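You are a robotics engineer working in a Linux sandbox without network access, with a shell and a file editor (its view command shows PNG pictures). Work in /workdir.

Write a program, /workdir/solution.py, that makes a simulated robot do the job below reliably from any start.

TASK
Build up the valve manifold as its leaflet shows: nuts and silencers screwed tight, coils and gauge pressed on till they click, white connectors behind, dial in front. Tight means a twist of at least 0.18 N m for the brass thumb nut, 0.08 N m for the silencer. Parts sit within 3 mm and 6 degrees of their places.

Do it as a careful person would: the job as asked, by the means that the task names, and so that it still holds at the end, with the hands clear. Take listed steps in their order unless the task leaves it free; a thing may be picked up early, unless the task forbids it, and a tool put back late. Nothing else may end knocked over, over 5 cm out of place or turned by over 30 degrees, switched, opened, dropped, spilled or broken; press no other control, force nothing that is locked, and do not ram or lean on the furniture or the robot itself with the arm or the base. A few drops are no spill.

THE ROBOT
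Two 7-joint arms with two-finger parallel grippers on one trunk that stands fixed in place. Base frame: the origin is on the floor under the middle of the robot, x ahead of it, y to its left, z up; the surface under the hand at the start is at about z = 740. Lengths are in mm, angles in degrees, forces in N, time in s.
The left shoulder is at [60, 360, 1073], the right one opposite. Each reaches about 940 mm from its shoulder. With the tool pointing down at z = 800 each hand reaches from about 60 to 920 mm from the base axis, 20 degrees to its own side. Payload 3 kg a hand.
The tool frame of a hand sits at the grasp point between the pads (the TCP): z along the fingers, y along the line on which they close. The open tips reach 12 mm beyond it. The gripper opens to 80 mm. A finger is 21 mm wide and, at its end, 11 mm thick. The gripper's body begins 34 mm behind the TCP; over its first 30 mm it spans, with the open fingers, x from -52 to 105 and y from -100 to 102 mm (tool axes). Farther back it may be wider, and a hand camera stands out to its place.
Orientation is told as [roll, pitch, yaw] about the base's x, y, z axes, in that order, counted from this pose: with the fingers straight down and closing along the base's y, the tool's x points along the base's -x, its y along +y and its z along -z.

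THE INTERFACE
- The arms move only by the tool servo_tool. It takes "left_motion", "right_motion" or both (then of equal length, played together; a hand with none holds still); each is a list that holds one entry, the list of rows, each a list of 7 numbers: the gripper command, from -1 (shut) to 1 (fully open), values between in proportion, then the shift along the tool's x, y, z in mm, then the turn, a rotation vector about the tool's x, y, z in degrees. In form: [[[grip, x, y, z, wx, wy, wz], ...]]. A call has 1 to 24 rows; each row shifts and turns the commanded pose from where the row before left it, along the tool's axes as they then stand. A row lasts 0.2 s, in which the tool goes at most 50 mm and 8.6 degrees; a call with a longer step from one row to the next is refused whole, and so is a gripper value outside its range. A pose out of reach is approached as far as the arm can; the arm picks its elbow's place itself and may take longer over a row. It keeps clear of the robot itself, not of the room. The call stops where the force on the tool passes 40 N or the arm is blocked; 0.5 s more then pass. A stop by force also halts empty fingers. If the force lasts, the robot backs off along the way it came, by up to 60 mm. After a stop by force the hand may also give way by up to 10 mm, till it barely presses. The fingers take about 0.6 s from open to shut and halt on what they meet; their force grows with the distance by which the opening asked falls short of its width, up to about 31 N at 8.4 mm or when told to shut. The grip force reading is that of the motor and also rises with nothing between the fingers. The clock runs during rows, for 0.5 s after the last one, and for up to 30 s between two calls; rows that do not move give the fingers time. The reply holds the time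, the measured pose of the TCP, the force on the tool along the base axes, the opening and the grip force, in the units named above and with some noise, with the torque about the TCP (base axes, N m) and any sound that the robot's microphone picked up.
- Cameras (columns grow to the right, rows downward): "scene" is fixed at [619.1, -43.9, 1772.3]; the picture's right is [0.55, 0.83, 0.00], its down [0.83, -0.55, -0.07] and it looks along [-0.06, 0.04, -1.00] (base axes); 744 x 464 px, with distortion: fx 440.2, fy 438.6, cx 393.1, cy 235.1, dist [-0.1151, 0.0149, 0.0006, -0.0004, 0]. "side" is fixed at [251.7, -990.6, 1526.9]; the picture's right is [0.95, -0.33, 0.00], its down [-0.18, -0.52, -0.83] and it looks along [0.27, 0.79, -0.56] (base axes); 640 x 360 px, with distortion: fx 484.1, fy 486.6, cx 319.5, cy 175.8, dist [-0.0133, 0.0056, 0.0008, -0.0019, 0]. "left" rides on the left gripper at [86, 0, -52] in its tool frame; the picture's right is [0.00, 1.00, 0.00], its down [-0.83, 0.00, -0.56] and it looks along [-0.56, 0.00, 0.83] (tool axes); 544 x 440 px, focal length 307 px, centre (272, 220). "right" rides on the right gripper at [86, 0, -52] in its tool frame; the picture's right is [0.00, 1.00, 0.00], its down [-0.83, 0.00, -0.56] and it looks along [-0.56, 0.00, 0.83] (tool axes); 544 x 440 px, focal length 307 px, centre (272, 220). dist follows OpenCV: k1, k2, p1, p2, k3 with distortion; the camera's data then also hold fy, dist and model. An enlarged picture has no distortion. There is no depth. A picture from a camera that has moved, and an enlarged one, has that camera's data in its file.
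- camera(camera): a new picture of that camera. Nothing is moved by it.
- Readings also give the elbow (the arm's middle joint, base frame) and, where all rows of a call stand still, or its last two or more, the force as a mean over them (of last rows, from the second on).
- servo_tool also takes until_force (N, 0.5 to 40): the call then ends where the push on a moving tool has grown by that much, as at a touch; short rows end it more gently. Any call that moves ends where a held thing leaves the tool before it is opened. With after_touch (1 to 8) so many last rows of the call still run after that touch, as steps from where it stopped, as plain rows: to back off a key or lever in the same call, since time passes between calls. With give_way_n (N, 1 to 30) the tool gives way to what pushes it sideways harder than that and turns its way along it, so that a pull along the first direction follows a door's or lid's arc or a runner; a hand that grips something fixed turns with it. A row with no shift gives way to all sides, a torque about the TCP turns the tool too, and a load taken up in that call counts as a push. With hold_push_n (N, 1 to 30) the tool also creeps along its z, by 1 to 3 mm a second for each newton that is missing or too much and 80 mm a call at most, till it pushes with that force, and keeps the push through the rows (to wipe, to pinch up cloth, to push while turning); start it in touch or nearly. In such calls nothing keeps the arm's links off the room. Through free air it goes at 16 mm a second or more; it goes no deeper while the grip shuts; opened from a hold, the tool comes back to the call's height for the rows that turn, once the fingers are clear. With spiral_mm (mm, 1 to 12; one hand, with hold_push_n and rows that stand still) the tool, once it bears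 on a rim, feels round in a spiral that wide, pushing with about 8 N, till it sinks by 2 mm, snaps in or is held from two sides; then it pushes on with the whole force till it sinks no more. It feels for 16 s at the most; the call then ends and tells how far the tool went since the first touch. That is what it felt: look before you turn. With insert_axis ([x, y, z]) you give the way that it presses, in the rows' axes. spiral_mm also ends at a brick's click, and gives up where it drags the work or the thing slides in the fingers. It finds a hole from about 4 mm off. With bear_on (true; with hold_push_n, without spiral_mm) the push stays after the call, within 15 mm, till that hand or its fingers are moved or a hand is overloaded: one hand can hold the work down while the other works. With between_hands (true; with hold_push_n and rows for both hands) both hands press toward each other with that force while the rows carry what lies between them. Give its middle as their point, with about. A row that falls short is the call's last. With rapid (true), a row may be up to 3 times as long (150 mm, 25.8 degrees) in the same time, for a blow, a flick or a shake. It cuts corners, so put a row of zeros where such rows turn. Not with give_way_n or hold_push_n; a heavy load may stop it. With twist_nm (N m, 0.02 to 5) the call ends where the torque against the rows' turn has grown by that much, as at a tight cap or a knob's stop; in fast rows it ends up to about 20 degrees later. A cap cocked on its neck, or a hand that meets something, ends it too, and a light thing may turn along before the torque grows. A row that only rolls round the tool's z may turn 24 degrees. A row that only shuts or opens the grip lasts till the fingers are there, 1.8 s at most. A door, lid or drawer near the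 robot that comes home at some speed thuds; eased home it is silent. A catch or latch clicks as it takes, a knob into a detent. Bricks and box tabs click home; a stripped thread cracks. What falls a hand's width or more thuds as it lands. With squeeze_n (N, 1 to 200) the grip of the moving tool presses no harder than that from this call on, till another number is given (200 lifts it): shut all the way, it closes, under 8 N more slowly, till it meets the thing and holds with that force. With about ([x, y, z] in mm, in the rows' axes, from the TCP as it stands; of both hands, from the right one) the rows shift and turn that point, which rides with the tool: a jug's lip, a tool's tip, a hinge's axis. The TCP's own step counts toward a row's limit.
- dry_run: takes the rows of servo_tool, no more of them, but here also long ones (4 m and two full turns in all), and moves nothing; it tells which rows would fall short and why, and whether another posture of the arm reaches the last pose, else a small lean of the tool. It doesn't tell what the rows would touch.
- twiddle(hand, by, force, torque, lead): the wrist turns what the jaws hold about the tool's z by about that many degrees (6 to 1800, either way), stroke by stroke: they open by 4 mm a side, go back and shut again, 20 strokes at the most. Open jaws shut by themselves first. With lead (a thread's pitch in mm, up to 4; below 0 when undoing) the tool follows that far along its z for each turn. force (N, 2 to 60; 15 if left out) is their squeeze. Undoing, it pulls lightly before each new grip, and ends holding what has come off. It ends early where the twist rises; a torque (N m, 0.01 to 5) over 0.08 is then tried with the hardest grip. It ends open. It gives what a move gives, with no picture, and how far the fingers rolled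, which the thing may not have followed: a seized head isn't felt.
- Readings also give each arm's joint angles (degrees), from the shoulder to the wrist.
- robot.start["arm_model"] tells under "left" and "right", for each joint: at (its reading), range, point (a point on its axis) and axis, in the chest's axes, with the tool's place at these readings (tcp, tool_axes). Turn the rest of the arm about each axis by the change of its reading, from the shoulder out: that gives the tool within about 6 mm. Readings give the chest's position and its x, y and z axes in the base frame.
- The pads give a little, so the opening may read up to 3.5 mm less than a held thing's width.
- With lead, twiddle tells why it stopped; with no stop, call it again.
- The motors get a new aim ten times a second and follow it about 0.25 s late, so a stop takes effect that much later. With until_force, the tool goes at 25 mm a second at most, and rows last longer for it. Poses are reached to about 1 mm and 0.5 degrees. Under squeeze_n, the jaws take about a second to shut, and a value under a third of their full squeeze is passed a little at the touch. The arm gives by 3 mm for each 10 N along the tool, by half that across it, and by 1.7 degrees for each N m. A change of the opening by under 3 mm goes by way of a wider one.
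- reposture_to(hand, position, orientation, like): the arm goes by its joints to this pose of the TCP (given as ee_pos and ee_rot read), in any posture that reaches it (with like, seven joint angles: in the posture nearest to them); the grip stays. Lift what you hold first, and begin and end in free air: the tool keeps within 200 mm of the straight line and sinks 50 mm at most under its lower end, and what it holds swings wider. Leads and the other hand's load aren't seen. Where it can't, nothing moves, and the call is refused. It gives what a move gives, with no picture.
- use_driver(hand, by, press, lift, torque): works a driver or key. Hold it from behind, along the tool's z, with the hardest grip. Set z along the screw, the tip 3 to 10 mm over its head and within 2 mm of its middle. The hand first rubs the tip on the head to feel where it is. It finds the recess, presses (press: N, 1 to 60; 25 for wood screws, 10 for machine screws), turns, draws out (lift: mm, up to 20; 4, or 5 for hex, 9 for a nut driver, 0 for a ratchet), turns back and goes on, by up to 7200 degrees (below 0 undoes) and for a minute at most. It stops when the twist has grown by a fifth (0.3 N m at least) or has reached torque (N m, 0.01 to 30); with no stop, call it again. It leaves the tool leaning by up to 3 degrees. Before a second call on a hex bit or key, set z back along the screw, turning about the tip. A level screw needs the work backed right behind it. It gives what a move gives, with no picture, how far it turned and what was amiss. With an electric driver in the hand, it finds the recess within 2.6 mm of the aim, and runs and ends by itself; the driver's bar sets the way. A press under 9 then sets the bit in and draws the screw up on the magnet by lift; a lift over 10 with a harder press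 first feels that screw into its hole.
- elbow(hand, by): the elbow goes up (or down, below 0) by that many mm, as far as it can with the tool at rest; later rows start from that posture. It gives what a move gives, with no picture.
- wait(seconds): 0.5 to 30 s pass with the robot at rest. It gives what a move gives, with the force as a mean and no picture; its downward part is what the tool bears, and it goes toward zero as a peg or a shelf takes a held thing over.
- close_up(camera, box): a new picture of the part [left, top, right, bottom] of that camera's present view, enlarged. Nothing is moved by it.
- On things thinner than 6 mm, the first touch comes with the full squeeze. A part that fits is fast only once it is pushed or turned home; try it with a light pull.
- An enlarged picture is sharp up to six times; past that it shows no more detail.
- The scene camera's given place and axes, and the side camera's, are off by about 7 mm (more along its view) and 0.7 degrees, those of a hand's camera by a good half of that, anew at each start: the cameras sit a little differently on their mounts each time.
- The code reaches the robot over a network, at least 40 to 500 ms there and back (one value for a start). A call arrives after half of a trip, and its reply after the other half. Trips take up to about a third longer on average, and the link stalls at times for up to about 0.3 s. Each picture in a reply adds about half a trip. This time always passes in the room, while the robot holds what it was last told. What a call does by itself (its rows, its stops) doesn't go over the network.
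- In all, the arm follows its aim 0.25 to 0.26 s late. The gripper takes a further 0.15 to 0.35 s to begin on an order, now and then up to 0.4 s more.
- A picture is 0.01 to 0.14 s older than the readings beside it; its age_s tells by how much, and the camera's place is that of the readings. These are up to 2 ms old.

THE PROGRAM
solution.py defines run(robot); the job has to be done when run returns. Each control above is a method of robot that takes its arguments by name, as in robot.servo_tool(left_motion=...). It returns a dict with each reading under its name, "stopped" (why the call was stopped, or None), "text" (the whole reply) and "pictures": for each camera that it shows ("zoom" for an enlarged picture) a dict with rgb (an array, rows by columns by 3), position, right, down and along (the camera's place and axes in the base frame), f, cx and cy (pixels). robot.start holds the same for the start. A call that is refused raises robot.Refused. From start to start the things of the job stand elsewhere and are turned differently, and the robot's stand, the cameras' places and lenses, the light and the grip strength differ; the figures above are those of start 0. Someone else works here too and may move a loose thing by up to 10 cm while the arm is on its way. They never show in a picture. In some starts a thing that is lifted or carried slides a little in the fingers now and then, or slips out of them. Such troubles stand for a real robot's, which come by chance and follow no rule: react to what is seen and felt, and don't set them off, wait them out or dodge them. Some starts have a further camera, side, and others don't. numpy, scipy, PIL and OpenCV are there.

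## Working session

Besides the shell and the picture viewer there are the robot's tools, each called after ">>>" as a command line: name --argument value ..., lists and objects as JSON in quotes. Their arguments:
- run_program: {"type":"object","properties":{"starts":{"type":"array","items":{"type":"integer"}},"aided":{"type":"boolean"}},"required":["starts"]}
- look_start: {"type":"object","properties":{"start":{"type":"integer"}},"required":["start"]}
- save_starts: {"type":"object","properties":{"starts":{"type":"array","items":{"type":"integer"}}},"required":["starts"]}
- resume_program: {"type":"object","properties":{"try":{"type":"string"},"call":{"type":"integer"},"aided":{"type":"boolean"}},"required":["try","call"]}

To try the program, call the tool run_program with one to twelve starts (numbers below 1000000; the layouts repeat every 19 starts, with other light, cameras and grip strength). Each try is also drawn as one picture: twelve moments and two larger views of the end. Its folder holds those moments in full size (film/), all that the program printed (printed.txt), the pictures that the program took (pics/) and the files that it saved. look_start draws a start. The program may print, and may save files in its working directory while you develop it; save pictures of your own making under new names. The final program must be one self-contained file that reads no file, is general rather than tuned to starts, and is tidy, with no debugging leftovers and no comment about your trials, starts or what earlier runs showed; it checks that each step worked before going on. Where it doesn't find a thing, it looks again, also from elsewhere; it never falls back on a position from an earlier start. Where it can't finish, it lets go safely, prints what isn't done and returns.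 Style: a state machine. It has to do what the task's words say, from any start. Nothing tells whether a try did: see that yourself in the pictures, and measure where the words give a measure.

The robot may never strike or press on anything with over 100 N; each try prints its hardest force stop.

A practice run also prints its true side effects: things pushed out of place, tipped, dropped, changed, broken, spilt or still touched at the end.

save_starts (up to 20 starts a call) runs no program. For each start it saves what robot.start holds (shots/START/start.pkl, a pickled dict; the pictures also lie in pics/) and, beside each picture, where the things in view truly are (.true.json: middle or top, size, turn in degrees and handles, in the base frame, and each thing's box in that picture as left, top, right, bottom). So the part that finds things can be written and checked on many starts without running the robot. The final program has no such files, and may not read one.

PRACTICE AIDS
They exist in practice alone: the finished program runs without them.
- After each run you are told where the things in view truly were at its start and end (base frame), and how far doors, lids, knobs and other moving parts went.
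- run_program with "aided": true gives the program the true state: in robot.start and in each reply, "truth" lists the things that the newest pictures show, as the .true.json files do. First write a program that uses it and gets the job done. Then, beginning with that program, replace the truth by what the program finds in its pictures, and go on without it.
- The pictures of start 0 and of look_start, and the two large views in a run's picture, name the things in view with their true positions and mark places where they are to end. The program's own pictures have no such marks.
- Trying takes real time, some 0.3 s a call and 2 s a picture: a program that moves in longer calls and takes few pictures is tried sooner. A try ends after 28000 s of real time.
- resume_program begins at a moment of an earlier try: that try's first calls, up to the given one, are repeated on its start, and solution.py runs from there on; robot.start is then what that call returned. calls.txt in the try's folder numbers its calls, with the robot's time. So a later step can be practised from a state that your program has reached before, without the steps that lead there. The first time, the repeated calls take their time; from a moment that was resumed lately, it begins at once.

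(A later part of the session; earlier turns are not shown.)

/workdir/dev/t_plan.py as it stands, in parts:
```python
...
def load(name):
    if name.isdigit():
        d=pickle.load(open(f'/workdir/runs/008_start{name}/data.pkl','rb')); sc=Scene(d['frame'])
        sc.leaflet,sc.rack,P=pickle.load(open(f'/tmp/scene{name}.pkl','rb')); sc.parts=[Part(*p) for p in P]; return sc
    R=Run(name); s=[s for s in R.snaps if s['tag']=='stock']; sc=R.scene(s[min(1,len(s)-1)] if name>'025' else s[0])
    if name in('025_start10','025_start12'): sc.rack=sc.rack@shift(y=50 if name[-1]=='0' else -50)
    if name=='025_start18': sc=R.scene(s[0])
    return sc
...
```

```bash
cd /workdir; cat src/70_job.py
```

```text
# ---------------------------------------------------------------- the job

MOST_SETBACKS = 18
CLICK_FORCE, FULL_SQUEEZE = 24.0, 200
# Yaw, pitch, distance and sideways offset of the pictures of the ports, for the left hand.
PORT_LOOKS = [(0, 25, 190, 85), (0, 10, 190, -85), (0, 20, 150, 0), (15, -15, 140, 0), (-90, 10, 160, 0), (-150, 0, 160, 0)]
# Place over the manifold and pitch of the pictures of the whole bench, for the left hand.
BENCH_LOOKS = [(0, 80, 10), (100, 80, 0), (110, 240, 0), (0, 240, 10)]
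# The width across a screwed part, the height over its seat at which the TCP turns it, and the squeeze to tighten it.
TurningHold = collections.namedtuple("TurningHold", "width height squeeze")
TURNING_HOLDS = {"nut": TurningHold(25.4, 20.5, FULL_SQUEEZE), "silencer": TurningHold(21.8, 37.0, 26)}
# In N m: by how much a twist must pass the tight one to count, and how much of such excess ends the tightening.
TWIST_MARGIN, ENOUGH_EXCESS = 0.04, 0.25
MOST_IDLE_TWIST = 0.06
THREAD_PITCH, NEAR_GAP, LEVEL_SLACK = 1.0, 1.0, 100.0


class Job:
    """A state machine: each state is a method that does one step, checks it and returns the next state."""

    def __init__(self, robot):
        self.robot = robot
        self.hands = [Hand(robot, side) for side in ("right", "left")]
        self.hand = self.hands[0]
        self.scene, self.is_calibrated = Scene(shift(630, 0, TABLE_Z + MANIFOLD_HEIGHT)), False
        self.seat = self.part = self.plan = self.tried = self.held = self.focus = self.stroke_ends = None
        self.surveys = self.attempts = self.turning_left = self.strain = 0
        self.setbacks, self.dead_ends = collections.Counter(), collections.Counter()

    def run(self):
        state = self.locate
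        while state:
            try:
                state = state()
            except (Trouble, self.robot.Refused) as trouble:
                print(f"{state.__name__}: {trouble}")
                state = None if state == self.finish else self.recover

    # ------------------------------------------------------------ moves that several states share

    def go(self, hand, goal, grip=None):
        """Takes a hand over the parts to a raised pose, with the other one out of its way."""
        other = self.hands[hand is self.hands[0]]
        if distance(other.aim, other.park) > 10:
            self.travel(other, other.park, grip)
        if hand.is_wound_up() and not len(hand.load):
            self.travel(hand, hand.park, grip)
            hand.reposture()
        self.travel(hand, goal, grip)

    def travel(self, hand, goal, grip):
        self.hand = hand
        self.back_off()
        hand.grip = hand.grip if grip is None else grip
        hand.move(*route(self.scene, hand, goal), step=25 if len(hand.load) else 40)

    def back_off(self):
        """Takes the hand up from among the parts: an empty one first along its fingers."""
        hand = self.hand
        if distance(hand.raised(hand.aim), hand.aim) > 6:
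            hand.feel(shift(z=25) @ hand.aim if len(hand.load) else hand.aim @ shift(z=-BACK), 12, 5)
            hand.move(hand.raised(hand.aim), step=20)

    def come_down(self, hand, pose, opening):
        """Brings the fingers along their z to just before a pose among the parts."""
        back, near = pose @ shift(z=-BACK), pose @ shift(z=-7)
        self.tried, self.focus = pose, pose[:3, 3]
        self.go(hand, hand.raised(back), opening)
        if not hand.can_follow([back, pose]):
            raise Trouble(f"the {hand.side} hand can't take that pose")
        hand.move(back, step=15)
        hand.settle(back)
        if hand.feel(near, 4, 5):
            raise Trouble("the fingers met something on their way down")
        hand.settle(near)

    def observe(self, hand, pose, comes_first):
        """Corrects the scene from two pictures of the part: from the given pose and from another side."""
        part = self.part
        self.focus = part.centre
        aside = viewpoint(self.scene, hand, apply(part.pose, part.shape.skin[::7]), self.scene.things(part), [pose], 200)
        views = []
        for place in (pose, aside) if comes_first else (aside, pose):
            self.go(hand, place, WIDE_OPEN)
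            views.append(hand.look(part.centre, 2 * part.shape.radius + 60))
        review(self.scene, views, part)
        if part not in self.scene.parts:
            raise Trouble(f"the {part.kind} is not where it was expected")

    def tip_over(self):
        """Lets go of a flat part that stands on its edge, so that it falls on its face."""
        self.hand.set_grip(self.hand.opening + 14)
        self.hand.feel(self.hand.aim @ shift(y=14), 4, 3)

    def count_setback(self):
        """Tells whether there have been too many of them over the present seat."""
        self.setbacks[self.seat] += 1
        return self.setbacks[self.seat] > MOST_SETBACKS

    # ------------------------------------------------------------ finding things

    def locate(self):
        for aside, hand in itertools.product((0, 220), self.hands):
            middle = vec(630, aside * hand.outward, TABLE_Z + MANIFOLD_HEIGHT)
            self.go(hand, hand.facing(middle, 330, tool_down(0, 12)))
            score, manifold = match_manifold(hand.look(), shift(*middle), (130, 200), np.arange(-20, 20.1, 1.5))
            if score > 7:
                self.scene = Scene(placed(manifold, (*manifold[:2, 3], middle[2])))
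                return self.calibrate
        raise Trouble("the manifold is not in sight")

    def calibrate(self):
        """Measures the manifold, and on its ports how the hands' cameras are mounted."""
        manifold, sightings = self.scene.manifold, []
        for hand in self.hands:
            middle, known = manifold[:3, 3], len(sightings)
            for yaw, pitch, away, aside in PORT_LOOKS:
                pose = hand.raised(hand.facing(middle + (0, aside * hand.outward, 0), away, tool_down(yaw * hand.outward, pitch)))
                if hand.reaches(pose):
                    self.go(hand, pose)
                    view = hand.look(middle, 150)
                    ports = port_pixels(view, match_manifold(view, manifold, (20, 20), np.arange(-3, 3.1))[1])
                    sightings += [(view, ports)] * (len(ports) >= 6)
            if len(sightings) < known + 3:
                raise Trouble("the manifold's ports don't show")
            manifold, misfit = adjust(sightings, manifold)
            if misfit > 0.4:
                raise Trouble("the pictures of the manifold disagree")
        self.scene, self.is_calibrated = Scene(manifold), True
        return self.survey

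    def survey(self):
        """Looks over the whole bench; each later time from other places."""
        scene, views = self.scene, []
        for hand in sorted(self.hands, key=lambda hand: hand is not self.hand):
            for x, y, pitch in BENCH_LOOKS:
                change = RANDOM.uniform(-1, 1, 3) * (40, 50, 45) * (self.surveys > 0)
                place = apply(scene.manifold, (x + change[0], y * hand.outward + change[1], 218))
                pose = placed(tool_down(change[2], pitch), place)
                while not is_clear(scene, hand, pose, 20) and pose[0, 3] > 400:
                    pose = shift(-10) @ pose
                self.go(hand, pose, WIDE_OPEN)
                views.append(hand.look())
            hand.lens.gain = colour_gain(views[-len(BENCH_LOOKS)], scene.manifold)
        leaflet = find_leaflet(scene.manifold, views)
        scene.leaflet = scene.leaflet if leaflet is None else leaflet
        take_stock(scene, views, True)
        self.surveys += 1
        if self.surveys > 1 or scene.rack is None:
            return self.choose
        self.focus = apply(scene.rack, (-20, -50, 0))
        return self.search

    def search(self):
        """Looks from three sides at a crowded place, or one where something went amiss."""
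        focus, self.focus = vec(*self.focus[:2], TABLE_Z + 10), None
        hand = min(self.hands, key=lambda hand: np.linalg.norm(hand.shoulder - focus) - 80 * (hand is self.hand))
        around = focus + plane_grid(*[np.arange(-90, 91, 30)] * 2).reshape(-1, 3)
        views = []
        for _ in range(3):
            self.go(hand, viewpoint(self.scene, hand, around, (), [view.tool for view in views], 240), WIDE_OPEN)
            views.append(hand.look())
        take_stock(self.scene, views, False)
        return self.choose

    # ------------------------------------------------------------ moving a part

    def choose(self):
        """Picks the leaflet's first open step, and the way to go about it."""
        scene, self.plan, self.tried = self.scene, None, None
        self.seat = scene.next_seat()
        if self.seat is None:
            return self.inspect
        if self.count_setback():
            return self.finish
        self.part = scene.occupant(self.seat)
        if self.part:
            return self.start_screwing if self.seat.torque else self.press
        if self.seat.kind == "coil":
            armatures = [apply(part.pose, (ARMATURE_X, 0, 24)) for part in scene.parts if part.kind.endswith("valve")]
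            self.seat.pose[:2, 3] = min(armatures, key=lambda point: np.linalg.norm(point - self.seat.pose[:3, 3]))[:2]
        parts = scene.loose(self.seat.kind)
        if not parts:
            return self.survey
        scene.leeway = min(1.5 * (self.dead_ends[self.seat] // 2), 4.5)
        self.plan = next_plan(scene, self.hands, self.seat)
        if self.plan is None:
            self.dead_ends[self.seat] += 1
            self.focus = parts[self.setbacks[self.seat] % len(parts)].centre
            return self.search if self.dead_ends[self.seat] % 2 else self.survey
        return self.approach

    def approach(self):
        """Measures the part from close by, and fits the grasp to that."""
        hand, self.part, known = self.plan.hand, self.plan.part, len(self.scene.parts)
        self.observe(hand, hand.raised(self.plan.pick @ shift(z=-BACK)), False)
        if len(self.scene.parts) < known and self.setbacks[self.seat] < 2:
            return self.search
        if isinstance(self.plan, Slide):
            self.plan = best_slide(self.scene, [hand], self.part, ways=[self.plan.way])
            return self.slide if self.plan else self.choose
        seats = spare_seats(self.scene, self.part) if self.plan.grasp.slack else [self.plan.seat]
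        self.plan = best_plan(self.scene, [hand], self.part, seats, self.plan.cost + 4, self.plan.grasp.slack > 0)
        return self.grasp if self.plan else self.choose

    def slide(self):
        """Draws a part along the table with the shut fingertips."""
        plan, hand = self.plan, self.plan.hand
        may_drag_rack = self.scene.bears_on_rack(plan.part)
        self.come_down(hand, plan.pick, 0)
        if not hand.feel(shift(z=-6) @ plan.pick, 4, 1.5):
            raise Trouble(f"the fingertips missed the {plan.part.kind}")
        hand.play(hand.rows([shift(z=-1.6) @ hand.aim]))
        hand.feel(shift(*plan.way * fingertip_travel(plan.part)) @ hand.aim, 10, 3)
        self.focus = plan.part.centre + plan.way / 2
        plan.part.pose = shift(*(hand.pose - plan.pick)[:2, 3] / fingertip_travel(plan.part)) @ plan.part.pose
        return self.survey if may_drag_rack else self.search

    def grasp(self):
        plan, hand = self.plan, self.plan.hand
        self.come_down(hand, plan.pick, plan.grasp.opening)
        hand.feel(plan.pick @ shift(z=0.8), 3, 1.5)
        if apply(inverse(plan.pick), hand.pose[:3, 3])[2] < -2.5:
            raise Trouble(f"the fingers did not get round the {plan.part.kind}")
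        for squeeze in (5, FULL_SQUEEZE):
            hand.set_grip(0, squeeze_n=squeeze)
        if not hand.holds(plan.grasp.width, plan.grasp.slack):
            raise Trouble(f"the fingers missed the {plan.part.kind}")
        miss = inverse(hand.pose) @ plan.pick
        self.held = shift(miss[0, 3], 0, miss[2, 3]) @ turn(y=rotation_vector(miss)[1]) @ inverse(plan.grasp.pose)
        self.scene.parts.remove(plan.part)
        return self.carry

    def carry(self):
        plan, hand = self.plan, self.plan.hand
        hand.load, self.attempts = apply(self.held, plan.part.shape.corners), 0
        for step in (plan.way_out + UP, 12 * UP):
            if hand.feel(shift(*step) @ hand.aim, 10, 3):
                self.held = None
                raise Trouble(f"the {plan.part.kind} did not come along")
        self.go(hand, hand.raised(plan.target @ inverse(self.held)))
        return self.let_go if plan.seat.is_on_table else self.line_up

    def line_up(self):
        """Brings the part over its seat, and sees there how it sits in the fingers."""
        plan, hand, shape = self.plan, self.plan.hand, self.plan.part.shape
        self.attempts += 1
        above = shift(z=plan.seat.entry + 8) @ plan.target @ inverse(self.held)
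        if hand.feel(above, 4, 5):
            hand.feel(shift(z=12) @ hand.aim, 8, 4)
        if not hand.holds(plan.grasp.width):
            raise Trouble(f"the {plan.part.kind} slipped")
        view = hand.look(apply(hand.pose @ self.held, shape.centre), 2 * shape.radius + 30)
        seen = fit_held(shape, view.tool @ self.held, view, plan.grasp.contact)
        if seen.agreement < 0.6 * shape.least_agreement or self.attempts > 3:
            raise Trouble(f"the {plan.part.kind} can't be lined up")
        self.held = inverse(view.tool) @ seen.pose
        goal = shift(z=plan.seat.drop + 2.5) @ plan.target @ inverse(self.held)
        cloud = self.scene.cloud(plan.target[:3, 3])
        if twist(goal, above) > 5 and hand_cost(self.scene, hand, goal, cloud, plan.grasp.width, plan.grasp.width) == math.inf:
            raise Trouble(f"the {plan.part.kind} has turned too far in the fingers")
        return self.insert

    def insert(self):
        """Lowers the part by feel; where it rests on a rim, rubs it round in growing circles."""
        plan, hand, seat = self.plan, self.plan.hand, self.plan.seat
        goal = plan.target @ inverse(self.held)
        entry = shift(z=seat.entry) @ goal
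        hand.sounds, seat.passes_done = "", 0
        hand.feel(entry, 4, 4)
        hand.settle(entry)
        for radius in (0, 1.0, 1.6, 2.3, 3.0):
            if radius:
                hand.rub([apply(turn(z=angle), (radius, 0, 0)) for angle in range(0, 361, 30)] + [(0, 0)] * 2, 3)
            hand.feel(shift(z=-1.5) @ goal, 4, 1.5)
            if seat.height(hand.pose @ self.held) < seat.caught:
                break
        else:
            return self.line_up
        if "press" in seat.passes:
            if not self.has_clicked():
                hand.feel(shift(z=-18) @ hand.aim, CLICK_FORCE, 1)
            seat.passes_done = int(self.has_clicked())
        return self.release

    def release(self):
        plan, hand = self.plan, self.plan.hand
        plan.part.pose = plan.target
        if plan.seat.torque:
            plan.part.pose = shift(z=plan.seat.drop) @ plan.target
        hand.play(hand.rows([shift(z=0.6) @ hand.aim]))
        hand.set_grip(plan.grasp.width + RELEASE)
        hand.load, self.held = NO_LOAD, None
        self.scene.parts.append(plan.part)
        return self.check

    def check(self):
        """Sees where the part has come to rest."""
        self.back_off()
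        self.observe(self.hand, self.hand.aim, True)
        if self.seat.passes_done and self.seat.height(self.part.pose) > 2.2:
            self.seat.passes_done -= 1
        return self.choose

    # ------------------------------------------------------------ fastening

    def has_clicked(self):
        return bool(re.search("snap|click", self.hand.sounds))

    def press(self):
        """Presses a part home with the shut fingertips; one that takes the hardest push in silence was home before."""
        top = apply(self.part.pose, self.part.shape.corners)[:, 2].max()
        position = vec(*self.part.pose[:2, 3], top + TIP)
        hand, first, last = free_yaws(self.scene, self.hands, self.part, shift(z=-3)[:3, 3] + position, 0, 0)
        pose = placed(tool_down(np.clip(0, last, first)), position)
        self.come_down(hand, pose, 0)
        hand.sounds = ""
        is_pressed = hand.feel(shift(z=-30) @ pose, 35, 1)
        self.seat.passes_done = int(self.has_clicked() or is_pressed)
        return self.check

    def start_screwing(self):
        width, height, _ = TURNING_HOLDS[self.seat.kind]
        position = apply(self.seat.pose, (0, 0, height))
        hand, *yaws = free_yaws(self.scene, self.hands, self.part, position, width, width + 6)
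        last_height = NEAR_GAP if self.seat.passes_left[0] == "near" else -1.5
        self.turning_left = 360 * (self.seat.height(self.part.pose) - last_height) / THREAD_PITCH
        self.stroke_ends, self.strain, hand.sounds = yaws, 0, ""
        pose = placed(tool_down(yaws[0]), position)
        self.come_down(hand, pose, width + 6)
        if hand.feel(pose, 4, 2):
            raise Trouble(f"the fingers did not get round the {self.seat.kind}")
        return self.stroke

    def unwind(self):
        """Opens the fingers and rolls them back to the start of a stroke; returns the stroke's angle."""
        hand, hold = self.hand, TURNING_HOLDS[self.seat.kind]
        first, last = self.stroke_ends
        hand.set_grip(hold.width + 6)
        hand.roll(hand.lean_and_roll(hand.pose)[1] - first)
        hand.settle(placed(tool_down(first), apply(self.seat.pose, (0, 0, hold.height))))
        return first - last

    def take_hold(self, squeeze):
        self.hand.set_grip(0, squeeze_n=squeeze)
        if not self.hand.holds(TURNING_HOLDS[self.seat.kind].width):
            raise Trouble(f"the fingers missed the {self.seat.kind}")

    def stroke(self):
        """Runs the part down its thread with a light grip, till it meets what it clamps."""
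        if self.turning_left > 0:
            sweep = min(self.unwind(), self.turning_left)
            self.take_hold(12)
            if not self.hand.roll(sweep, twist_nm=0.08):
                self.turning_left -= sweep
                return self.stroke
        return {"near": self.end_pass, "level": self.slacken, "tighten": self.tighten}[self.seat.passes_left[0]]

    def slacken(self):
        """Turns a nut back a little, so that the other one can pull the bar level."""
        angle = min(self.unwind(), LEVEL_SLACK)
        self.hand.roll(angle)
        self.take_hold(FULL_SQUEEZE)
        self.hand.roll(-angle)
        return self.end_pass

    def tighten(self):
        """Turns on in small steps with a firm grip, till the twists felt are well over what counts as tight."""
        hand, seat = self.hand, self.seat
        sweep, idle = self.unwind(), hand.mean_torque()
        if abs(idle) > MOST_IDLE_TWIST:
            raise Trouble(f"the open fingers touch something beside the {seat.kind}")
        self.take_hold(TURNING_HOLDS[seat.kind].squeeze)
        step = fine = 16 * seat.torque
        while sweep > step:
            hand.roll(step)
            if "crack" in hand.sounds:
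                self.setbacks[seat] = MOST_SETBACKS
                raise Trouble(f"the thread of the {seat.kind} cracked")
            torque = hand.torque - idle
            self.strain += max(torque - seat.torque - TWIST_MARGIN, 0)
            if self.strain > ENOUGH_EXCESS:
                return self.end_pass
            sweep, self.turning_left = sweep - step, self.turning_left - step
            step = fine if torque > 0.6 * seat.torque else 3 * fine
        if self.turning_left < -400:
            raise Trouble(f"the {seat.kind} does not come tight")
        return self.stroke

    def end_pass(self):
        self.hand.set_grip(self.hand.opening + 6)
        self.part.pose = self.seat.pose.copy()
        self.seat.passes_done += 1
        return self.check

    # ------------------------------------------------------------ setbacks and the end

    def recover(self):
        """Decides what to do after a step that failed."""
        if self.tried is not None:
            self.scene.shunned.append(self.tried)
        is_loaded, self.held = self.held is not None and self.hand.opening > 1, None
        if self.count_setback() and self.setbacks[self.seat] > MOST_SETBACKS + 3:
            return self.finish
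        return self.put_back if is_loaded else self.let_go

    def put_back(self):
        self.go(self.hand, self.hand.raised(shift(z=30) @ self.plan.pick))
        return self.let_go

    def let_go(self):
        """Lowers what the hand may hold till it rests, opens the fingers and withdraws."""
        hand = self.hand
        if len(hand.load):
            self.focus = hand.pose[:3, 3]
            if hand.opening > 1:
                hand.feel(shift(z=TABLE_Z - hand.outline(hand.aim)[:, 2].min() - 3) @ hand.aim, 3, 3)
        if len(hand.load) and self.part.kind in FLAT_KINDS and 1 < hand.opening < 10:
            self.tip_over()
        elif hand.grip == 0:
            hand.set_grip(hand.opening + 5)
        hand.load, self.held = NO_LOAD, None
        self.back_off()
        if not self.is_calibrated:
            return self.locate
        return self.survey if self.focus is None else self.search

    def inspect(self):
        """Looks the finished work over once more."""
        for y in (100, 0, -130):
            points = apply(self.scene.manifold, plane_grid([-20, 20], [y - 50, y, y + 50], 30).reshape(-1, 3))
            views = []
            for _ in range(2):
                self.go(self.hand, viewpoint(self.scene, self.hand, points, (), [view.tool for view in views], 200))
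                views.append(self.hand.look())
            review(self.scene, views)
        return self.choose if self.scene.open_seats() else self.finish

    def finish(self):
        for seat in self.scene.open_seats():
            place = apply(inverse(self.scene.manifold), seat.pose[:3, 3]).round()
            print(f"not done: the {seat.kind} at {place} on the manifold")
        if not self.scene.open_seats():
            print("the manifold is built up")
        self.go(self.hand, self.hand.park, WIDE_OPEN)


def run(robot):
    Job(robot).run()
```

```bash
cd /workdir/dev; cat build.sh hook.py env.py ed.py lg.sh gr.py v.py tops.py x3.py early.py late.py; cat /tmp/c7.py
```

```text
#!/bin/sh
cd /workdir; cat src/*.py dev/hook.py "$@" > solution.py; python -m py_compile solution.py


# ---- development hook
import pickle, time, traceback
np.set_printoptions(precision=2, suppress=True, linewidth=200)
LOG=[]; VIEWS=[]; SNAPS=[]; CLOCK=[0.0]; JOB=[None]; TRUTH=[None]
def note(*a):
    LOG.append(f'{CLOCK[0]:6.1f} '+' '.join(str(x) for x in a))
    with open('log.txt','a') as f: f.write(LOG[-1]+'\n')
def pp(p): return f'{p[:3,3]} r{rotation_vector(p).round(1)}'
def rel(p): return pp(inverse(JOB[0].scene.manifold)@p)
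_read=Hand.read
def read(s,r):
    _read(s,r); CLOCK[0]=r['t']; s.force=np.array(r[s.side+'_ft_force']); s.squeeze=r[s.side+'_gripper_force']
    x=[l for l in r['text'].split('\n') if l.strip() and not l.startswith(('stops so far','stopped in row','left_','right_','chest','t:','left joints','right joints'))]
    if x and r['t']>0: note('      text',x)
    if r.get('stopped'): note('      stop',s.side,r['stopped'][:70],s.force)
Hand.read=read
_look=Hand.look
def look(s,*a):
    v=_look(s,*a); v.n=len(VIEWS)
    VIEWS.append(dict(side=s.side,tool=v.tool,opening=v.opening,focal=v.focal,size=v.size,centre=v.centre,jpg=cv2.imencode('.jpg',v.rgb[:,:,::-1],[1,96,cv2.IMWRITE_JPEG_SAMPLING_FACTOR,cv2.IMWRITE_JPEG_SAMPLING_FACTOR_444])[1],t=CLOCK[0],truth=TRUTH[0],drift=v.tool[:3,3]-s.pose[:3,3]))
    return v
Hand.look=look
def wrap(cls,name,after):
    f=getattr(cls,name)
    def g(s,*a,**k):
        r=f(s,*a,**k); after(s,r,*a,**k); return r
    setattr(cls,name,g)
def after_feel(s,r,goal,force,step):
    if r or force in(3,CLICK_FORCE) or force>25 or step==1.5: note('    feel',force,r,'miss',s.pose[:3,3]-goal[:3,3],'F',s.force,'w',s.opening)
wrap(Hand,'feel',after_feel)
wrap(Hand,'set_grip',lambda s,r,o,**k: note('    grip',round(o,1),k,'->',s.opening,s.squeeze,s.force) if o==0 else 0)
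wrap(Hand,'rub',lambda s,r,o,p: note('    rub',np.round(o[0][:2],1),rel(s.pose if JOB[0].held is None else s.pose@JOB[0].held),s.force))
wrap(Hand,'mean_torque',lambda s,r: note('    torque',round(r,3)))
wrap(Hand,'roll',lambda s,r,a,**k: note('    roll',round(a,1),r,'yaw',round(s.lean_and_roll(s.pose)[1],1),'T',s.torque,s.force) if a>0 else 0)
def snap(tag,views,**k):
    sc=JOB[0].scene; SNAPS.append(dict(tag=tag,t=CLOCK[0],views=[v.n for v in views],parts=[(p.kind,p.pose.copy()) for p in sc.parts],rack=sc.rack,leaflet=sc.leaflet,done=[q.passes_done for q in sc.seats],**k))
_review=review
def review(scene,views,subject=None):
    before={p:p.pose for p in scene.parts}; snap('review',views,subject=None if subject is None else scene.parts.index(subject)); t=time.process_time()
    result=_review(scene,views,subject)
    for p,q in before.items():
        if p is subject or p not in scene.parts or distance(p.pose,q)>1.5 or twist(p.pose,q)>5:
            note('   ','SUBJ' if p is subject else 'also',p.kind,'GONE' if p not in scene.parts else '',rel(p.pose),'d',apply(p.pose,p.shape.centre)-apply(q,p.shape.centre),round(twist(p.pose,q),1),'a',round(Fit(p.shape,p.pose,views,scene.things(p)).agreement,2),'v',[v.n for v in views])
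    snap('reviewed',views,subject=None if subject is None else (subject.kind,subject.pose))
    return result
_stock=take_stock
def take_stock(scene,views,whole):
    before=list(scene.parts); t=time.process_time(); _stock(scene,views,whole); snap('stock',views)
    for p in scene.parts:
        if p not in before: note('    found',p.kind,p.centre.round(1),'tilt',round(angle_between(p.pose[:3,2],UP)),'yaw',round(heading(p.pose[:3,0])))
    note('    stock',len(scene.parts),'rack',scene.rack is not None and rel(scene.rack),'leaflet',rel(scene.leaflet),'cpu',round(time.process_time()-t),'v',[v.n for v in views])
_held=fit_held
def fit_held(shape,pose,view,contact):
    r=_held(shape,pose,view,contact); snap('held',[view],kind=JOB[0].part.kind,before=pose,after=r.pose,contact=contact)
    note('    held d',apply(r.pose,shape.centre)-apply(pose,shape.centre),'r',rotation_vector(r.pose@inverse(pose)).round(1),'a',round(r.agreement,2),'v',view.n); return r
_adjust=adjust
def adjust(s,f):
    r=_adjust(s,f); note('    adjust',len(s),pp(r[0]),round(r[1],3)); return r
_match=match_manifold
def match_manifold(v,f,reach,y):
    r=_match(v,f,reach,y)
    if reach[0]>50: note('    match',round(float(r[0]),2))
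    return r
class Spy:
    def __init__(s,r): s.r=r; s.start=r.start; s.Refused=r.Refused
    def __getattr__(s,a):
        def f(**k):
            r=getattr(s.r,a)(**k)
            if 'truth' in r: TRUTH[0]=r['truth']
            if a=='dry_run' and 'short' in r['text']: note('      dry',r['text'][:300])
            return r
        return f
def save():
    j=JOB[0]; pickle.dump(dict(frame=j.scene.manifold,mounts={h.side:h.lens.mount for h in j.hands},gains={h.side:h.lens.gain for h in j.hands},shoulders={h.side:h.shoulder for h in j.hands},views=VIEWS,snaps=SNAPS),open('data.pkl','wb'))
def jrun(self):
    state=self.locate; JOB[0]=self; t0=time.time()
    while state:
        try:
            name=state.__name__; t=time.process_time()
            if name not in('stroke',): note(name)
            state=state()
            if name in('choose','approach') and isinstance(self.plan,Slide): p=self.plan; note('   SLIDE',p.part.kind,p.hand.side,rel(p.pick),'way',p.way,'cpu',round(time.process_time()-t,1))
            elif name in('choose','approach') and self.plan:
                p=self.plan; note('  ',self.scene.seats.index(self.seat),p.part.kind,p.hand.side,'cost',round(p.cost,1),'w',p.grasp.width,p.grasp.opening,'G',pp(p.grasp.pose),'lean',round(lean_of(p.pick)),round(lean_of(p.target@p.grasp.pose)),'' if p.seat is self.seat else 'ASIDE '+rel(p.seat.pose),'out',p.way_out if p.way_out.any() else '','cpu',round(time.process_time()-t,1))
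            if name=='insert': note('    at',pp(inverse(self.plan.target)@self.hand.pose@self.held),self.hand.sounds)
            if name=='start_screwing': note('    span',self.hand.side,np.round(self.stroke_ends))
            if name=='choose': note('    joints',[np.round(h.joints).astype(int).tolist() for h in self.hands]); save(); STOP(self)
        except (Trouble,self.robot.Refused) as trouble:
            note('TROUBLE',name,trouble); print(f'{CLOCK[0]:.0f} {name}: {trouble}')
            state=None if state==self.finish else self.recover
    note('END real',round(time.time()-t0))
Job.run=jrun
def STOP(job): pass
def run(robot):
    try: Job(Spy(robot)).run()
    except Exception: note('CRASH',traceback.format_exc()); print(traceback.format_exc()[-600:])
    finally: save()
import pickle,time,glob,json,os,sys
for f in sorted(glob.glob('/workdir/src/*.py')): exec(compile(open(f).read(),f,'exec'))
np.set_printoptions(precision=2,suppress=True,linewidth=200)
def pp(p): return f'{p[:3,3]} r{rotation_vector(p).round(1)}'
def unpack(d,lens):
    v=View.__new__(View); v.__dict__.update(d); v.lens=lens; v.maps={}
    if 'jpg' in d: v.rgb=cv2.imdecode(d['jpg'],1)[:,:,::-1].copy()
    v.size=vec(*v.rgb.shape[1::-1]); return v
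def loadrun(path):
    d=pickle.load(open(path,'rb')); L={}
    for s,m in d['mounts'].items(): L[s]=Lens(); L[s].mount=m
    for k in ('survey','close','cal'): d[k]=[unpack(x,L[s]) for s,x in d.get(k,[])]
    d['lens']=L; return d
class FakeHand(Hand):
    def __init__(s,side,shoulder=None,lens=None):
        s.side=side; s.outward=1 if side=='left' else -1; s.shoulder=vec(60,360*s.outward,1073) if shoulder is None else shoulder
        s.balls=BODY_BALLS*(1,s.outward,1); s.load=NO_LOAD; s.lens=lens or Lens(); s.aim=s.park=placed(tool_down(),(450,400*s.outward,1000))
class Run:
    def __init__(s,name):
        s.d=d=pickle.load(open(f'/workdir/runs/{name}/data.pkl','rb')); s.L={}
        for k,m in d['mounts'].items(): s.L[k]=Lens(); s.L[k].mount=m; s.L[k].gain=d['gains'][k]
        s.F=d['frame']; s.snaps=d['snaps']; s.hands=[FakeHand(k,d['shoulders'][k],s.L[k]) for k in('right','left')]; s.cache={}
    def view(s,n):
        if n not in s.cache: x=s.d['views'][n]; s.cache[n]=unpack(x,s.L[x['side']])
        return s.cache[n]
    def snap(s,n,tag=None): return [x for x in s.snaps if n in x['views'] and tag in(None,x['tag'])][-1]
    def scene(s,x):
        sc=Scene(s.F); sc.rack=sc.rack_home=x['rack']; sc.leaflet=x['leaflet']; sc.parts=[Part(k,p) for k,p in x['parts']]
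        for q,f in zip(sc.seats,x.get('done',[])): q.passes_done=f
        return sc
def draw(im,view,shape,pose,others=(),col=None,sc=1):
    e=Edges(shape,pose,view,others,1.2)
    if not e.count: return
    uv=(view.project(apply(pose,shape.points[e.index]))+.5)*sc-.5
    for (u,v),s in zip(uv,e.support()):
        cv2.circle(im,(int(u*16),int(v*16)),14,col or ((0,255,0) if s>.3 else (255,0,255)),-1,cv2.LINE_AA,4)
def crop(im,view,P,span,size=320,sc=1):
    u,v=view.project(P)*sc; r=span/2*view.scale(P)*sc; k=size/2/r
    return cv2.warpAffine(im,np.array([[k,0,size/2-u*k],[0,k,size/2-v*k]]),(size,size),flags=cv2.INTER_CUBIC)
def shot(view,items,P,span,size=320,label='',others=()):
    sc=max(1,size/(span*view.scale(P))); im=cv2.resize(view.rgb,None,fx=sc,fy=sc,interpolation=cv2.INTER_CUBIC)
    for s,p in items: draw(im,view,s,p,others,sc=sc)
    im=np.ascontiguousarray(crop(im,view,P,span,size,sc)[::-1,::-1]); cv2.putText(im,label,(3,13),0,.45,(255,255,0),1); return im
def sheet(ims,cols,f='/tmp/a.png'):
    ims=list(ims); ims+=[ims[0]*0]*(-len(ims)%cols)
    cv2.imwrite(f,np.vstack([np.hstack(ims[i:i+cols]) for i in range(0,len(ims),cols)])[:,:,::-1])
KIND={'valve gasket':'gasket','blanking block':'block','clamp bar':'bar','solenoid coil':'coil','brass thumb nut':'nut'}
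def truepose(t):
    k=KIND.get(t['name'],t['name']); s=SHAPES[k]
    return k,shift(*t['centre'])@turn(z=t.get('yaw',-90)+90)@shift(*-s.centre)
def sub(f,a,b,n=1):
    p='/workdir/src/'+f if not f.startswith('dev/') else '/workdir/'+f; s=open(p).read()
    assert s.count(a)>=1,('missing',f,a[:60]); assert n==0 or s.count(a)==n,('count',f,s.count(a),a[:60])
    open(p,'w').write(s.replace(a,b))
def between(f,a,b,new):
    p='/workdir/src/'+f; s=open(p).read(); i=s.index(a); j=s.index(b,i) if b else len(s)
    open(p,'w').write(s[:i]+new+s[j:])
#!/bin/sh
# lg.sh run from to
grep -v '^ *$' /workdir/runs/$1/log.txt | grep -v '  text \|  stop ' | awk -v a=${2:-0} -v b=${3:-99999} '$1>=a && $1<=b' | grep -v '^ *[0-9.]* \(choose\|approach\|grasp\|carry\|line_up\|insert\|release\|check\|recover\|let_go\)$' | tr -s ' ' | cut -c1-${W:-190}
import sys,re,glob
for f in sorted(glob.glob(f'/workdir/runs/{sys.argv[1]}_start*/log.txt')):
    L=[' '.join(l.split()) for l in open(f)]
    for i,l in enumerate(L):
        if 'TROUBLE' in l and not any(x in l for x in sys.argv[2:]):
            j=max(k for k in range(i) if 'SUBJ' in L[k] or k==0)
            print('##',f.split('/')[3]); print('\n'.join('  '+x[:165] for x in L[j:i+1] if len(x.split())>2 and 'also' not in x and 'changed by' not in x)[-900:])
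exec(open('/workdir/dev/env.py').read())
# usage: v.py run span x y z(rel) views...
R=Run(sys.argv[1]); span=float(sys.argv[2]); P=apply(R.F,[float(a) for a in sys.argv[3:6]])
ns=[int(a) for a in sys.argv[6:]]
size=int(os.environ.get('S',400))
ims=[]
for n in ns:
    v=R.view(n); items=[]
    if os.environ.get('D'):
        items=R.scene(R.snap(n)).things()[1:]
    ims.append(shot(v,items,P,span,size,str(n)))
sheet(ims,min(len(ims),int(os.environ.get('C',3))))
exec(open('/workdir/dev/env.py').read()); exec(open('/workdir/dev/top.py').read())
ims=[]
for a in sys.argv[1:]:
    n,_,t=a.partition('@'); R=Run(n); s=[s for s in R.snaps if not t or s['t']<=float(t)][-1]; ims.append(topview(R.scene(s),float(os.environ.get('S',1)),a))
sheet(ims,min(2,len(ims)))


def run(robot):
    try: probe(robot)
    except Exception: note('CRASH',traceback.format_exc())
    finally: save()
def probe(robot):
    j=Job(Spy(robot)); JOB[0]=j; R,h=j.hands
    F=shift(610.41,-98.31,771.85); j.scene=Scene(F); j.scene.leaflet=leaflet_pose(F,234)
    for name,p in (('A',shift(820.79,31.94,757.25)@turn(-11.6,162.4,4.5)),('B',F@shift(220.8,154.1,-11.75)@turn(y=155)),('C',F@shift(143,160,-7)@turn(z=19.5)@turn(y=172))):
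        back,near=p@shift(z=-BACK),p@shift(z=-7)
        j.go(h,h.raised(back),66 if name!='B' else 0); h.move(back,step=15); h.settle(back)
        r=h.feel(near,4,5); note(name,'feel',r,(inverse(p)@h.pose)[:3,3],h.joints)
        if r:
            for cam in ('scene','side'):
                try: robot.camera(camera=cam)
                except Exception as e: note(e)
        h.move(back,step=15)
        for k in range(12):
            h.play(h.rows([h.aim@shift(z=3)])+[h.row()]*3); note(name,k,(inverse(p)@h.pose)[:3,3],h.force,np.round(h.joints))
            if np.linalg.norm(h.force)>12: break
        h.move(back,step=15)


_open=Scene.open_seats
Scene.open_seats=lambda s:[q for q in _open(s) if s.seats.index(q) in (0,1,2,3,14)]


_seats=leaflet_seats
_open=Scene.open_seats
Scene.open_seats=lambda s:[q for q in _open(s) if s.seats.index(q) in (0,4,11,14,15,16)]
exec(open('/workdir/dev/env.py').read())
H=[FakeHand('right'),FakeHand('left')]
for name,t in [x.split('@') for x in sys.argv[1:]]:
    R=Run(name); s=[s for s in R.snaps if s['tag']=='reviewed' and s['t']<=float(t)][-1]; sc=R.scene(s); print(name)
    for i in range(9):
        seat=sc.next_seat()
        if seat.kind!='gasket': break
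        t0=time.time(); p=next_plan(sc,H,seat)
        if not p: print('NONE'); break
        if isinstance(p,Slide): print('  slide',p.part.kind,p.way); p.part.pose=shift(*p.way)@p.part.pose; continue
        print('  ',p.part.kind,round(p.cost,1),p.grasp.width,round(p.grasp.opening),round(p.grasp.slack),p.hand.side,'lean',round(lean_of(p.pick)),round(lean_of(p.target@p.grasp.pose)),pp(inverse(sc.manifold)@p.target),round(time.time()-t0),flush=True)
        p.part.pose=p.part.shape.resting(righted(p.part.shape,p.target),apply(p.target,p.part.shape.centre)) if p.seat.is_on_table else p.target
```

```bash
cd /workdir; ls runs/030_start21 runs/030_start21/film; cat runs/030_start21/printed.txt | tail -40; ls shots | head -40
```

```text
runs/030_start21:
calls.txt
data.pkl
film
film.png
log.txt
pics
printed.txt
solution.py

runs/030_start21/film:
00_0s.png
01_61s.png
02_104s.png
03_248s.png
04_399s.png
05_557s.png
06_863s.png
07_1142s.png
08_1407s.png
09_1735s.png
10_2031s.png
11_2405s.png
278 grasp: the fingers missed the gasket
338 grasp: the fingers missed the gasket
494 line_up: the gasket can't be lined up
the manifold is built up
0
1
10
11
12
13
14
15
16
17
18
2
3
4
5
6
7
8
9
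```

```bash
cd /workdir; sh dev/lg.sh 030_start21 740 1150 | cut -c1-200
```

```text
 741.0 feel 4 True miss [-0.51 -0.43 2.11] F [ 0.8 0.6 -0.1] w 54.9
 741.0 at [0.51 0.46 0.59] r[0.1 0.1 0.1] 
 755.2 SUBJ gasket [ -0.44 -53.73 0. ] r[ -0. 0. -179.9] d [-0.44 0.27 0. ] 0.1 a 0.7 v [61, 62]
 755.2 4 blue valve right cost 5.2 w 56 66 G [ 0. 3.83 26.31] r[ 119.3 -119.3 15.7] lean 15 15 out cpu 6.4
 755.2 joints [[-20, -22, 14, 153, 7, 49, -11], [39, 33, -1, 99, 0, 47, 38]]
 777.4 SUBJ blue valve [ 164.94 -284.54 -32.74] r[ 0. 0. 87.8] d [ 0.04 -0.78 0.05] 0.4 a 0.49 v [63, 64]
 777.4 4 blue valve right cost 5.2 w 56 66 G [ 0. 3.83 26.31] r[ 119.3 -119.3 15.7] lean 15 15 out cpu 6.4
 795.0 feel 3 False miss [ 0.19 -0.05 -1.06] F [0.8 0. 0. ] w 66.1
 798.5 grip 0 {'squeeze_n': 5} -> 56.0 3.8 [ 0.4 0.2 -0.8]
 799.8 grip 0 {'squeeze_n': 200} -> 55.4 34.1 [0.8 0.1 0.8]
 814.8 held d [0.08 0.14 1.27] r [ 0.1 0.2 -0.1] a 0.51 v 65
 821.2 feel 4 True miss [-0.03 -0. 2.43] F [ 0.1 0. -0.8] w 55.4
 821.2 at [-0.06 0.01 0.93] r[ 0. 0.1 -0. ] 
 833.5 SUBJ blue valve [-0.94 53.41 1.98] r[-0. -0. -0.1] d [-0.94 -0.58 -0.02] 0.1 a 0.55 v [66, 67]
 833.5 5 yellow valve right cost 2.7 w 20 30 G [-8.25 0. 25.27] r[-179.6 -0. 11.8] lean 7 7 out cpu 5.1
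 833.5 joints [[-10, 35, 41, 115, -4, 28, -63], [14, -23, -21, 153, -11, 50, 2]]
 851.1 SUBJ yellow valve [ 172.92 -212.14 -32.73] r[ 0. 0. -158.4] d [0.77 0.03 0.05] 0.1 a 0.52 v [68, 69]
 851.1 5 yellow valve right cost 2.7 w 20 30 G [-8.25 0. 25.27] r[-179.6 -0. 11.8] lean 8 7 out cpu 4.2
 866.1 feel 3 False miss [ 0.6 -0.68 0.18] F [ 0.1 -0.1 0.3] w 29.5
 869.4 grip 0 {'squeeze_n': 5} -> 19.8 4.5 [-0.3 -0.2 -0.3]
 870.7 grip 0 {'squeeze_n': 200} -> 19.4 34.6 [ 0.1 1. -0.9]
 887.8 held d [-0.13 0.4 1.63] r [-0.1 -0.3 0.1] a 0.58 v 70
 893.0 feel 4 True miss [-0.44 -0.13 2.67] F [ 0. 0.5 -0.4] w 19.4
 893.0 at [-0.41 -0.08 1.19] r[ 0.2 -0.1 -0.2] 
 907.3 SUBJ yellow valve [-0.48 17.29 2.08] r[-0. -0. -0.2] d [-0.48 -0.71 0.08] 0.2 a 0.5 v [71, 72]
 907.3 6 block right cost 4.1 w 56 66 G [-0. -0. 19.] r[-127.3 -127.3 -0. ] lean 0 0 out cpu 9.6
 907.3 joints [[8, 30, 27, 105, -18, 49, -46], [14, -23, -21, 153, -11, 50, 2]]
 926.6 SUBJ block [ 155.62 -353.35 -31.7 ] r[ 0.4 0.5 152.2] d [ 0.44 -1.81 1.11] 179.9 a 0.7 v [73, 74]
 926.6 6 block right cost 4.1 w 56 66 G [-0. -0. 19.] r[-127.3 -127.3 -0. ] lean 0 0 out cpu 7.1
 943.7 feel 3 False miss [-0.19 1.11 0.43] F [0.7 1. 0.2] w 65.4
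 947.4 grip 0 {'squeeze_n': 5} -> 56.0 4.3 [-0.4 -0.5 0. ]
 948.7 grip 0 {'squeeze_n': 200} -> 55.7 36.0 [-0.6 -0.1 0.4]
 963.3 held d [-0.08 0.2 0.8 ] r [0. 0. 0.] a 0.45 v 75
 967.3 feel 4 True miss [ 0.44 -0.09 7.61] F [-0.3 -1.4 -0.7] w 55.7
 971.0 rub [1. 0.] [ -0.27 -18.02 3.51] r[ -0.1 -0.1 -179.9] [-1.6 -2.2 0.8]
 972.3 feel 4 True miss [-0.46 0.01 3.11] F [-0.2 -0.2 0.6] w 55.7
 972.3 at [ 0.41 -0.01 1.61] r[-0. 0.2 0.1] 
 986.0 SUBJ block [ -0.12 -17.52 2.87] r[ -0.6 0.1 -179.7] d [-0.04 0.47 0.87] 0.5 a 0.73 v [76, 77]
 986.0 7 red valve right cost 6.5 w 20 30 G [ 6.29 0. 30.6 ] r[176.5 0. 35.1] lean 22 23 out cpu 7.9
 986.0 joints [[24, 24, 10, 111, -6, 45, 38], [14, -23, -21, 153, -11, 50, 2]]
1006.6 SUBJ red valve [ 170.8 -158.32 -31.79] r[-0.1 0.2 1.7] d [-0.31 -0.54 0.43] 0.3 a 0.47 v [78, 79]
1006.6 also silencer [169.51 -97.17 -11.25] r[ 4.5 0.2 -5.6] d [-0.05 0.86 1.53] 87.5 a 0.39 v [78, 79]
1006.6 7 red valve right cost 6.7 w 20 30 G [ 6.29 0. 30.6 ] r[176.5 0. 35.1] lean 22 23 out cpu 6.4
1022.9 feel 3 False miss [ 0.44 0.16 -0.11] F [-0.4 0.1 -0.6] w 30.2
1025.3 grip 0 {'squeeze_n': 5} -> 19.5 6.3 [0.3 0.7 1.1]
1027.1 grip 0 {'squeeze_n': 200} -> 19.1 35.3 [-0.4 -0.9 0. ]
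1040.3 held d [-0.17 0.37 0.49] r [-0.1 -0. -0.1] a 0.53 v 80
1045.7 feel 4 True miss [-0.31 0.57 2.78] F [ 0.4 -0.6 -0.3] w 19.1
1045.7 at [-0.21 0.56 1.25] r[-0.1 -0.2 -0.2] 
1059.6 SUBJ red valve [ 0.41 -53.97 1.92] r[-0. -0. 0.1] d [ 0.41 0.03 -0.08] 0.1 a 0.48 v [81, 82]
1059.6 8 bar left cost 4.8 w 18 28 G [ 0. 31.62 16.27] r[123.4 123.4 -8.1] lean 9 7 out cpu 3.2
1059.6 joints [[-11, 49, 40, 84, -13, 70, -122], [14, -23, -21, 153, -11, 50, 2]]
1079.4 SUBJ bar [104.04 115.15 -32.74] r[ 0. -0. -0.2] d [-0.33 0. 0.69] 180.0 a 0.44 v [83, 84]
1079.4 8 bar left cost 1.2 w 18 28 G [-0. 6.65 14.27] r[-123.4 123.4 8.1] lean 7 8 out cpu 1.2
1092.5 feel 3 False miss [-0.06 0.64 -0.3 ] F [-0.4 -0.3 0.9] w 28.1
1095.6 grip 0 {'squeeze_n': 5} -> 17.8 4.8 [-0.2 -1.5 -0.2]
1096.9 grip 0 {'squeeze_n': 200} -> 17.0 37.2 [-0.7 -0.6 -0.3]
1108.5 held d [ 0.06 -0. 0.85] r [ 0.2 -0. -0.1] a 0.48 v 85
1114.4 feel 4 True miss [-0.75 -0.63 13.98] F [-1.1 0.6 -0.5] w 17.0
1118.0 rub [1. 0.] [-15.71 -0.5 26.8 ] r[ -0.2 -0.2 179.8] [1.7 1.9 1.8]
1119.3 feel 4 True miss [-0.05 -0.53 2.28] F [0.5 0.7 0.3] w 17.0
1119.3 at [0.03 0.51 0.8 ] r[-0.1 0. -0.2] 
1132.9 also coil [ 76.52 -197.42 -21.36] r[-88.3 -7.3 6. ] d [ 0.13 -0.23 -0.21] 88.6 a 0.55 v [86, 87]
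1132.9 SUBJ bar [-14.77 -0.64 26.3 ] r[ 0.3 -4.3 -0. ] d [ 0.92 -0.66 0.29] 180.0 a 0.43 v [86, 87]
1132.9 10 nut right cost 0.0 w 25.4 35.4 G [-0. 0. 18.] r[180. 0. 0.] lean 0 0 out cpu 1.4
1132.9 joints [[-31, -23, 25, 152, 13, 50, -16], [30, 23, 4, 112, -2, 45, 5]]
```

```bash
cd /workdir; python -c "
import cv2,numpy as np
ims=[cv2.imread('runs/030_start21/film/'+f) for f in ('00_0s.png','05_557s.png','06_863s.png','07_1142s.png')]
print([i.shape for i in ims])
cv2.imwrite('/tmp/a.png',np.vstack([np.hstack(ims[:2]),np.hstack(ims[2:])]))
"; ls runs/030_start21/pics | head; ls shots/2 shots/2/pics; cat shots/2/pics/000_scene.true.json | python -c "
import json,sys
d=json.load(sys.stdin)
for t in (d if isinstance(d,list) else d['things']): print(t)
"
```

```text
[(400, 640, 3), (400, 640, 3), (400, 640, 3), (400, 640, 3)]
000_left.json
000_left.png
000_right.json
000_right.png
000_scene.json
000_scene.png
000_side.json
000_side.png
004_right.json
004_right.png
shots/2:
pics
start.pkl

shots/2/pics:
000_left.json
000_left.png
000_left.true.json
000_right.json
000_right.png
000_right.true.json
000_scene.json
000_scene.png
000_scene.true.json
000_side.json
000_side.png
000_side.true.json
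{'name': 'valve gasket', 'centre': [669.0, -9.0, 741.0], 'size': [20.0, 56.0, 2.0], 'yaw': -153.0, 'tilt': 0, 'foot_top_z': [740.0, 742.0], 'box': [382, 232, 394, 258]}
{'name': 'valve gasket', 'centre': [553.0, 36.0, 741.0], 'size': [20.0, 56.0, 2.0], 'yaw': 8.0, 'tilt': 0, 'foot_top_z': [740.0, 742.0], 'box': [346, 187, 365, 212]}
{'name': 'valve gasket', 'centre': [693.0, 144.0, 746.0], 'size': [20.0, 56.0, 2.0], 'yaw': 50.0, 'tilt': 10, 'foot_top_z': [740.0, 752.0], 'box': [429, 183, 445, 207]}
{'name': 'valve gasket', 'centre': [543.0, -144.0, 741.0], 'size': [20.0, 56.0, 2.0], 'yaw': 10.0, 'tilt': 0, 'foot_top_z': [740.0, 742.0], 'box': [291, 250, 312, 277]}
{'name': 'blue valve', 'centre': [775.0, -282.0, 761.0], 'size': [20.0, 56.0, 43.0], 'yaw': -2.0, 'tilt': 0, 'foot_top_z': [740.0, 783.0], 'box': [339, 371, 366, 401]}
{'name': 'yellow valve', 'centre': [783.0, -210.0, 761.0], 'size': [20.0, 56.0, 43.0], 'yaw': 111.0, 'tilt': 0, 'foot_top_z': [740.0, 783.0], 'box': [362, 348, 392, 365]}
{'name': 'red valve', 'centre': [781.0, -156.0, 761.0], 'size': [20.0, 56.0, 43.0], 'yaw': -89.0, 'tilt': 0, 'foot_top_z': [740.0, 783.0], 'box': [378, 321, 407, 345]}
{'name': 'blanking block', 'centre': [766.0, -351.0, 752.0], 'size': [20.0, 56.0, 24.0], 'yaw': 62.0, 'tilt': 0, 'foot_top_z': [740.0, 764.0], 'box': [316, 397, 339, 430]}
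{'name': 'clamp bar', 'centre': [719.0, 113.0, 744.0], 'size': [194.0, 18.0, 8.0], 'yaw': 89.0, 'tilt': 0, 'foot_top_z': [740.0, 748.0], 'box': [410, 177, 468, 250]}
{'name': 'solenoid coil', 'centre': [677.0, -77.0, 752.0], 'size': [22.0, 30.0, 24.0], 'yaw': -106.0, 'tilt': 0, 'foot_top_z': [740.0, 764.0], 'box': [363, 262, 380, 280]}
{'name': 'solenoid coil', 'centre': [688.0, -182.0, 752.0], 'size': [22.0, 30.0, 24.0], 'yaw': -84.0, 'tilt': 0, 'foot_top_z': [740.0, 764.0], 'box': [337, 309, 355, 325]}
{'name': 'solenoid coil', 'centre': [721.0, -263.0, 752.0], 'size': [22.0, 30.0, 24.0], 'yaw': 141.0, 'tilt': 0, 'foot_top_z': [740.0, 764.0], 'box': [326, 353, 345, 368]}
{'name': 'brass thumb nut', 'centre': [627.0, 242.0, 747.0], 'size': [26.0, 26.0, 15.0], 'yaw': 83.0, 'tilt': 0, 'foot_top_z': [740.0, 755.0], 'box': [430, 139, 443, 152]}
{'name': 'silencer', 'centre': [780.0, -45.0, 773.0], 'size': [22.0, 22.0, 42.0], 'yaw': 0.0, 'tilt': 0, 'foot_top_z': [752.0, 794.0], 'box': [417, 277, 431, 291]}
{'name': 'brass thumb nut', 'centre': [549.0, -233.0, 747.0], 'size': [26.0, 26.0, 15.0], 'yaw': -6.0, 'tilt': 0, 'foot_top_z': [740.0, 755.0], 'box': [269, 293, 283, 306]}
{'name': 'silencer', 'centre': [780.0, -97.0, 773.0], 'size': [22.0, 22.0, 42.0], 'yaw': 0.0, 'tilt': 0, 'foot_top_z': [752.0, 794.0], 'box': [403, 299, 415, 313]}
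```

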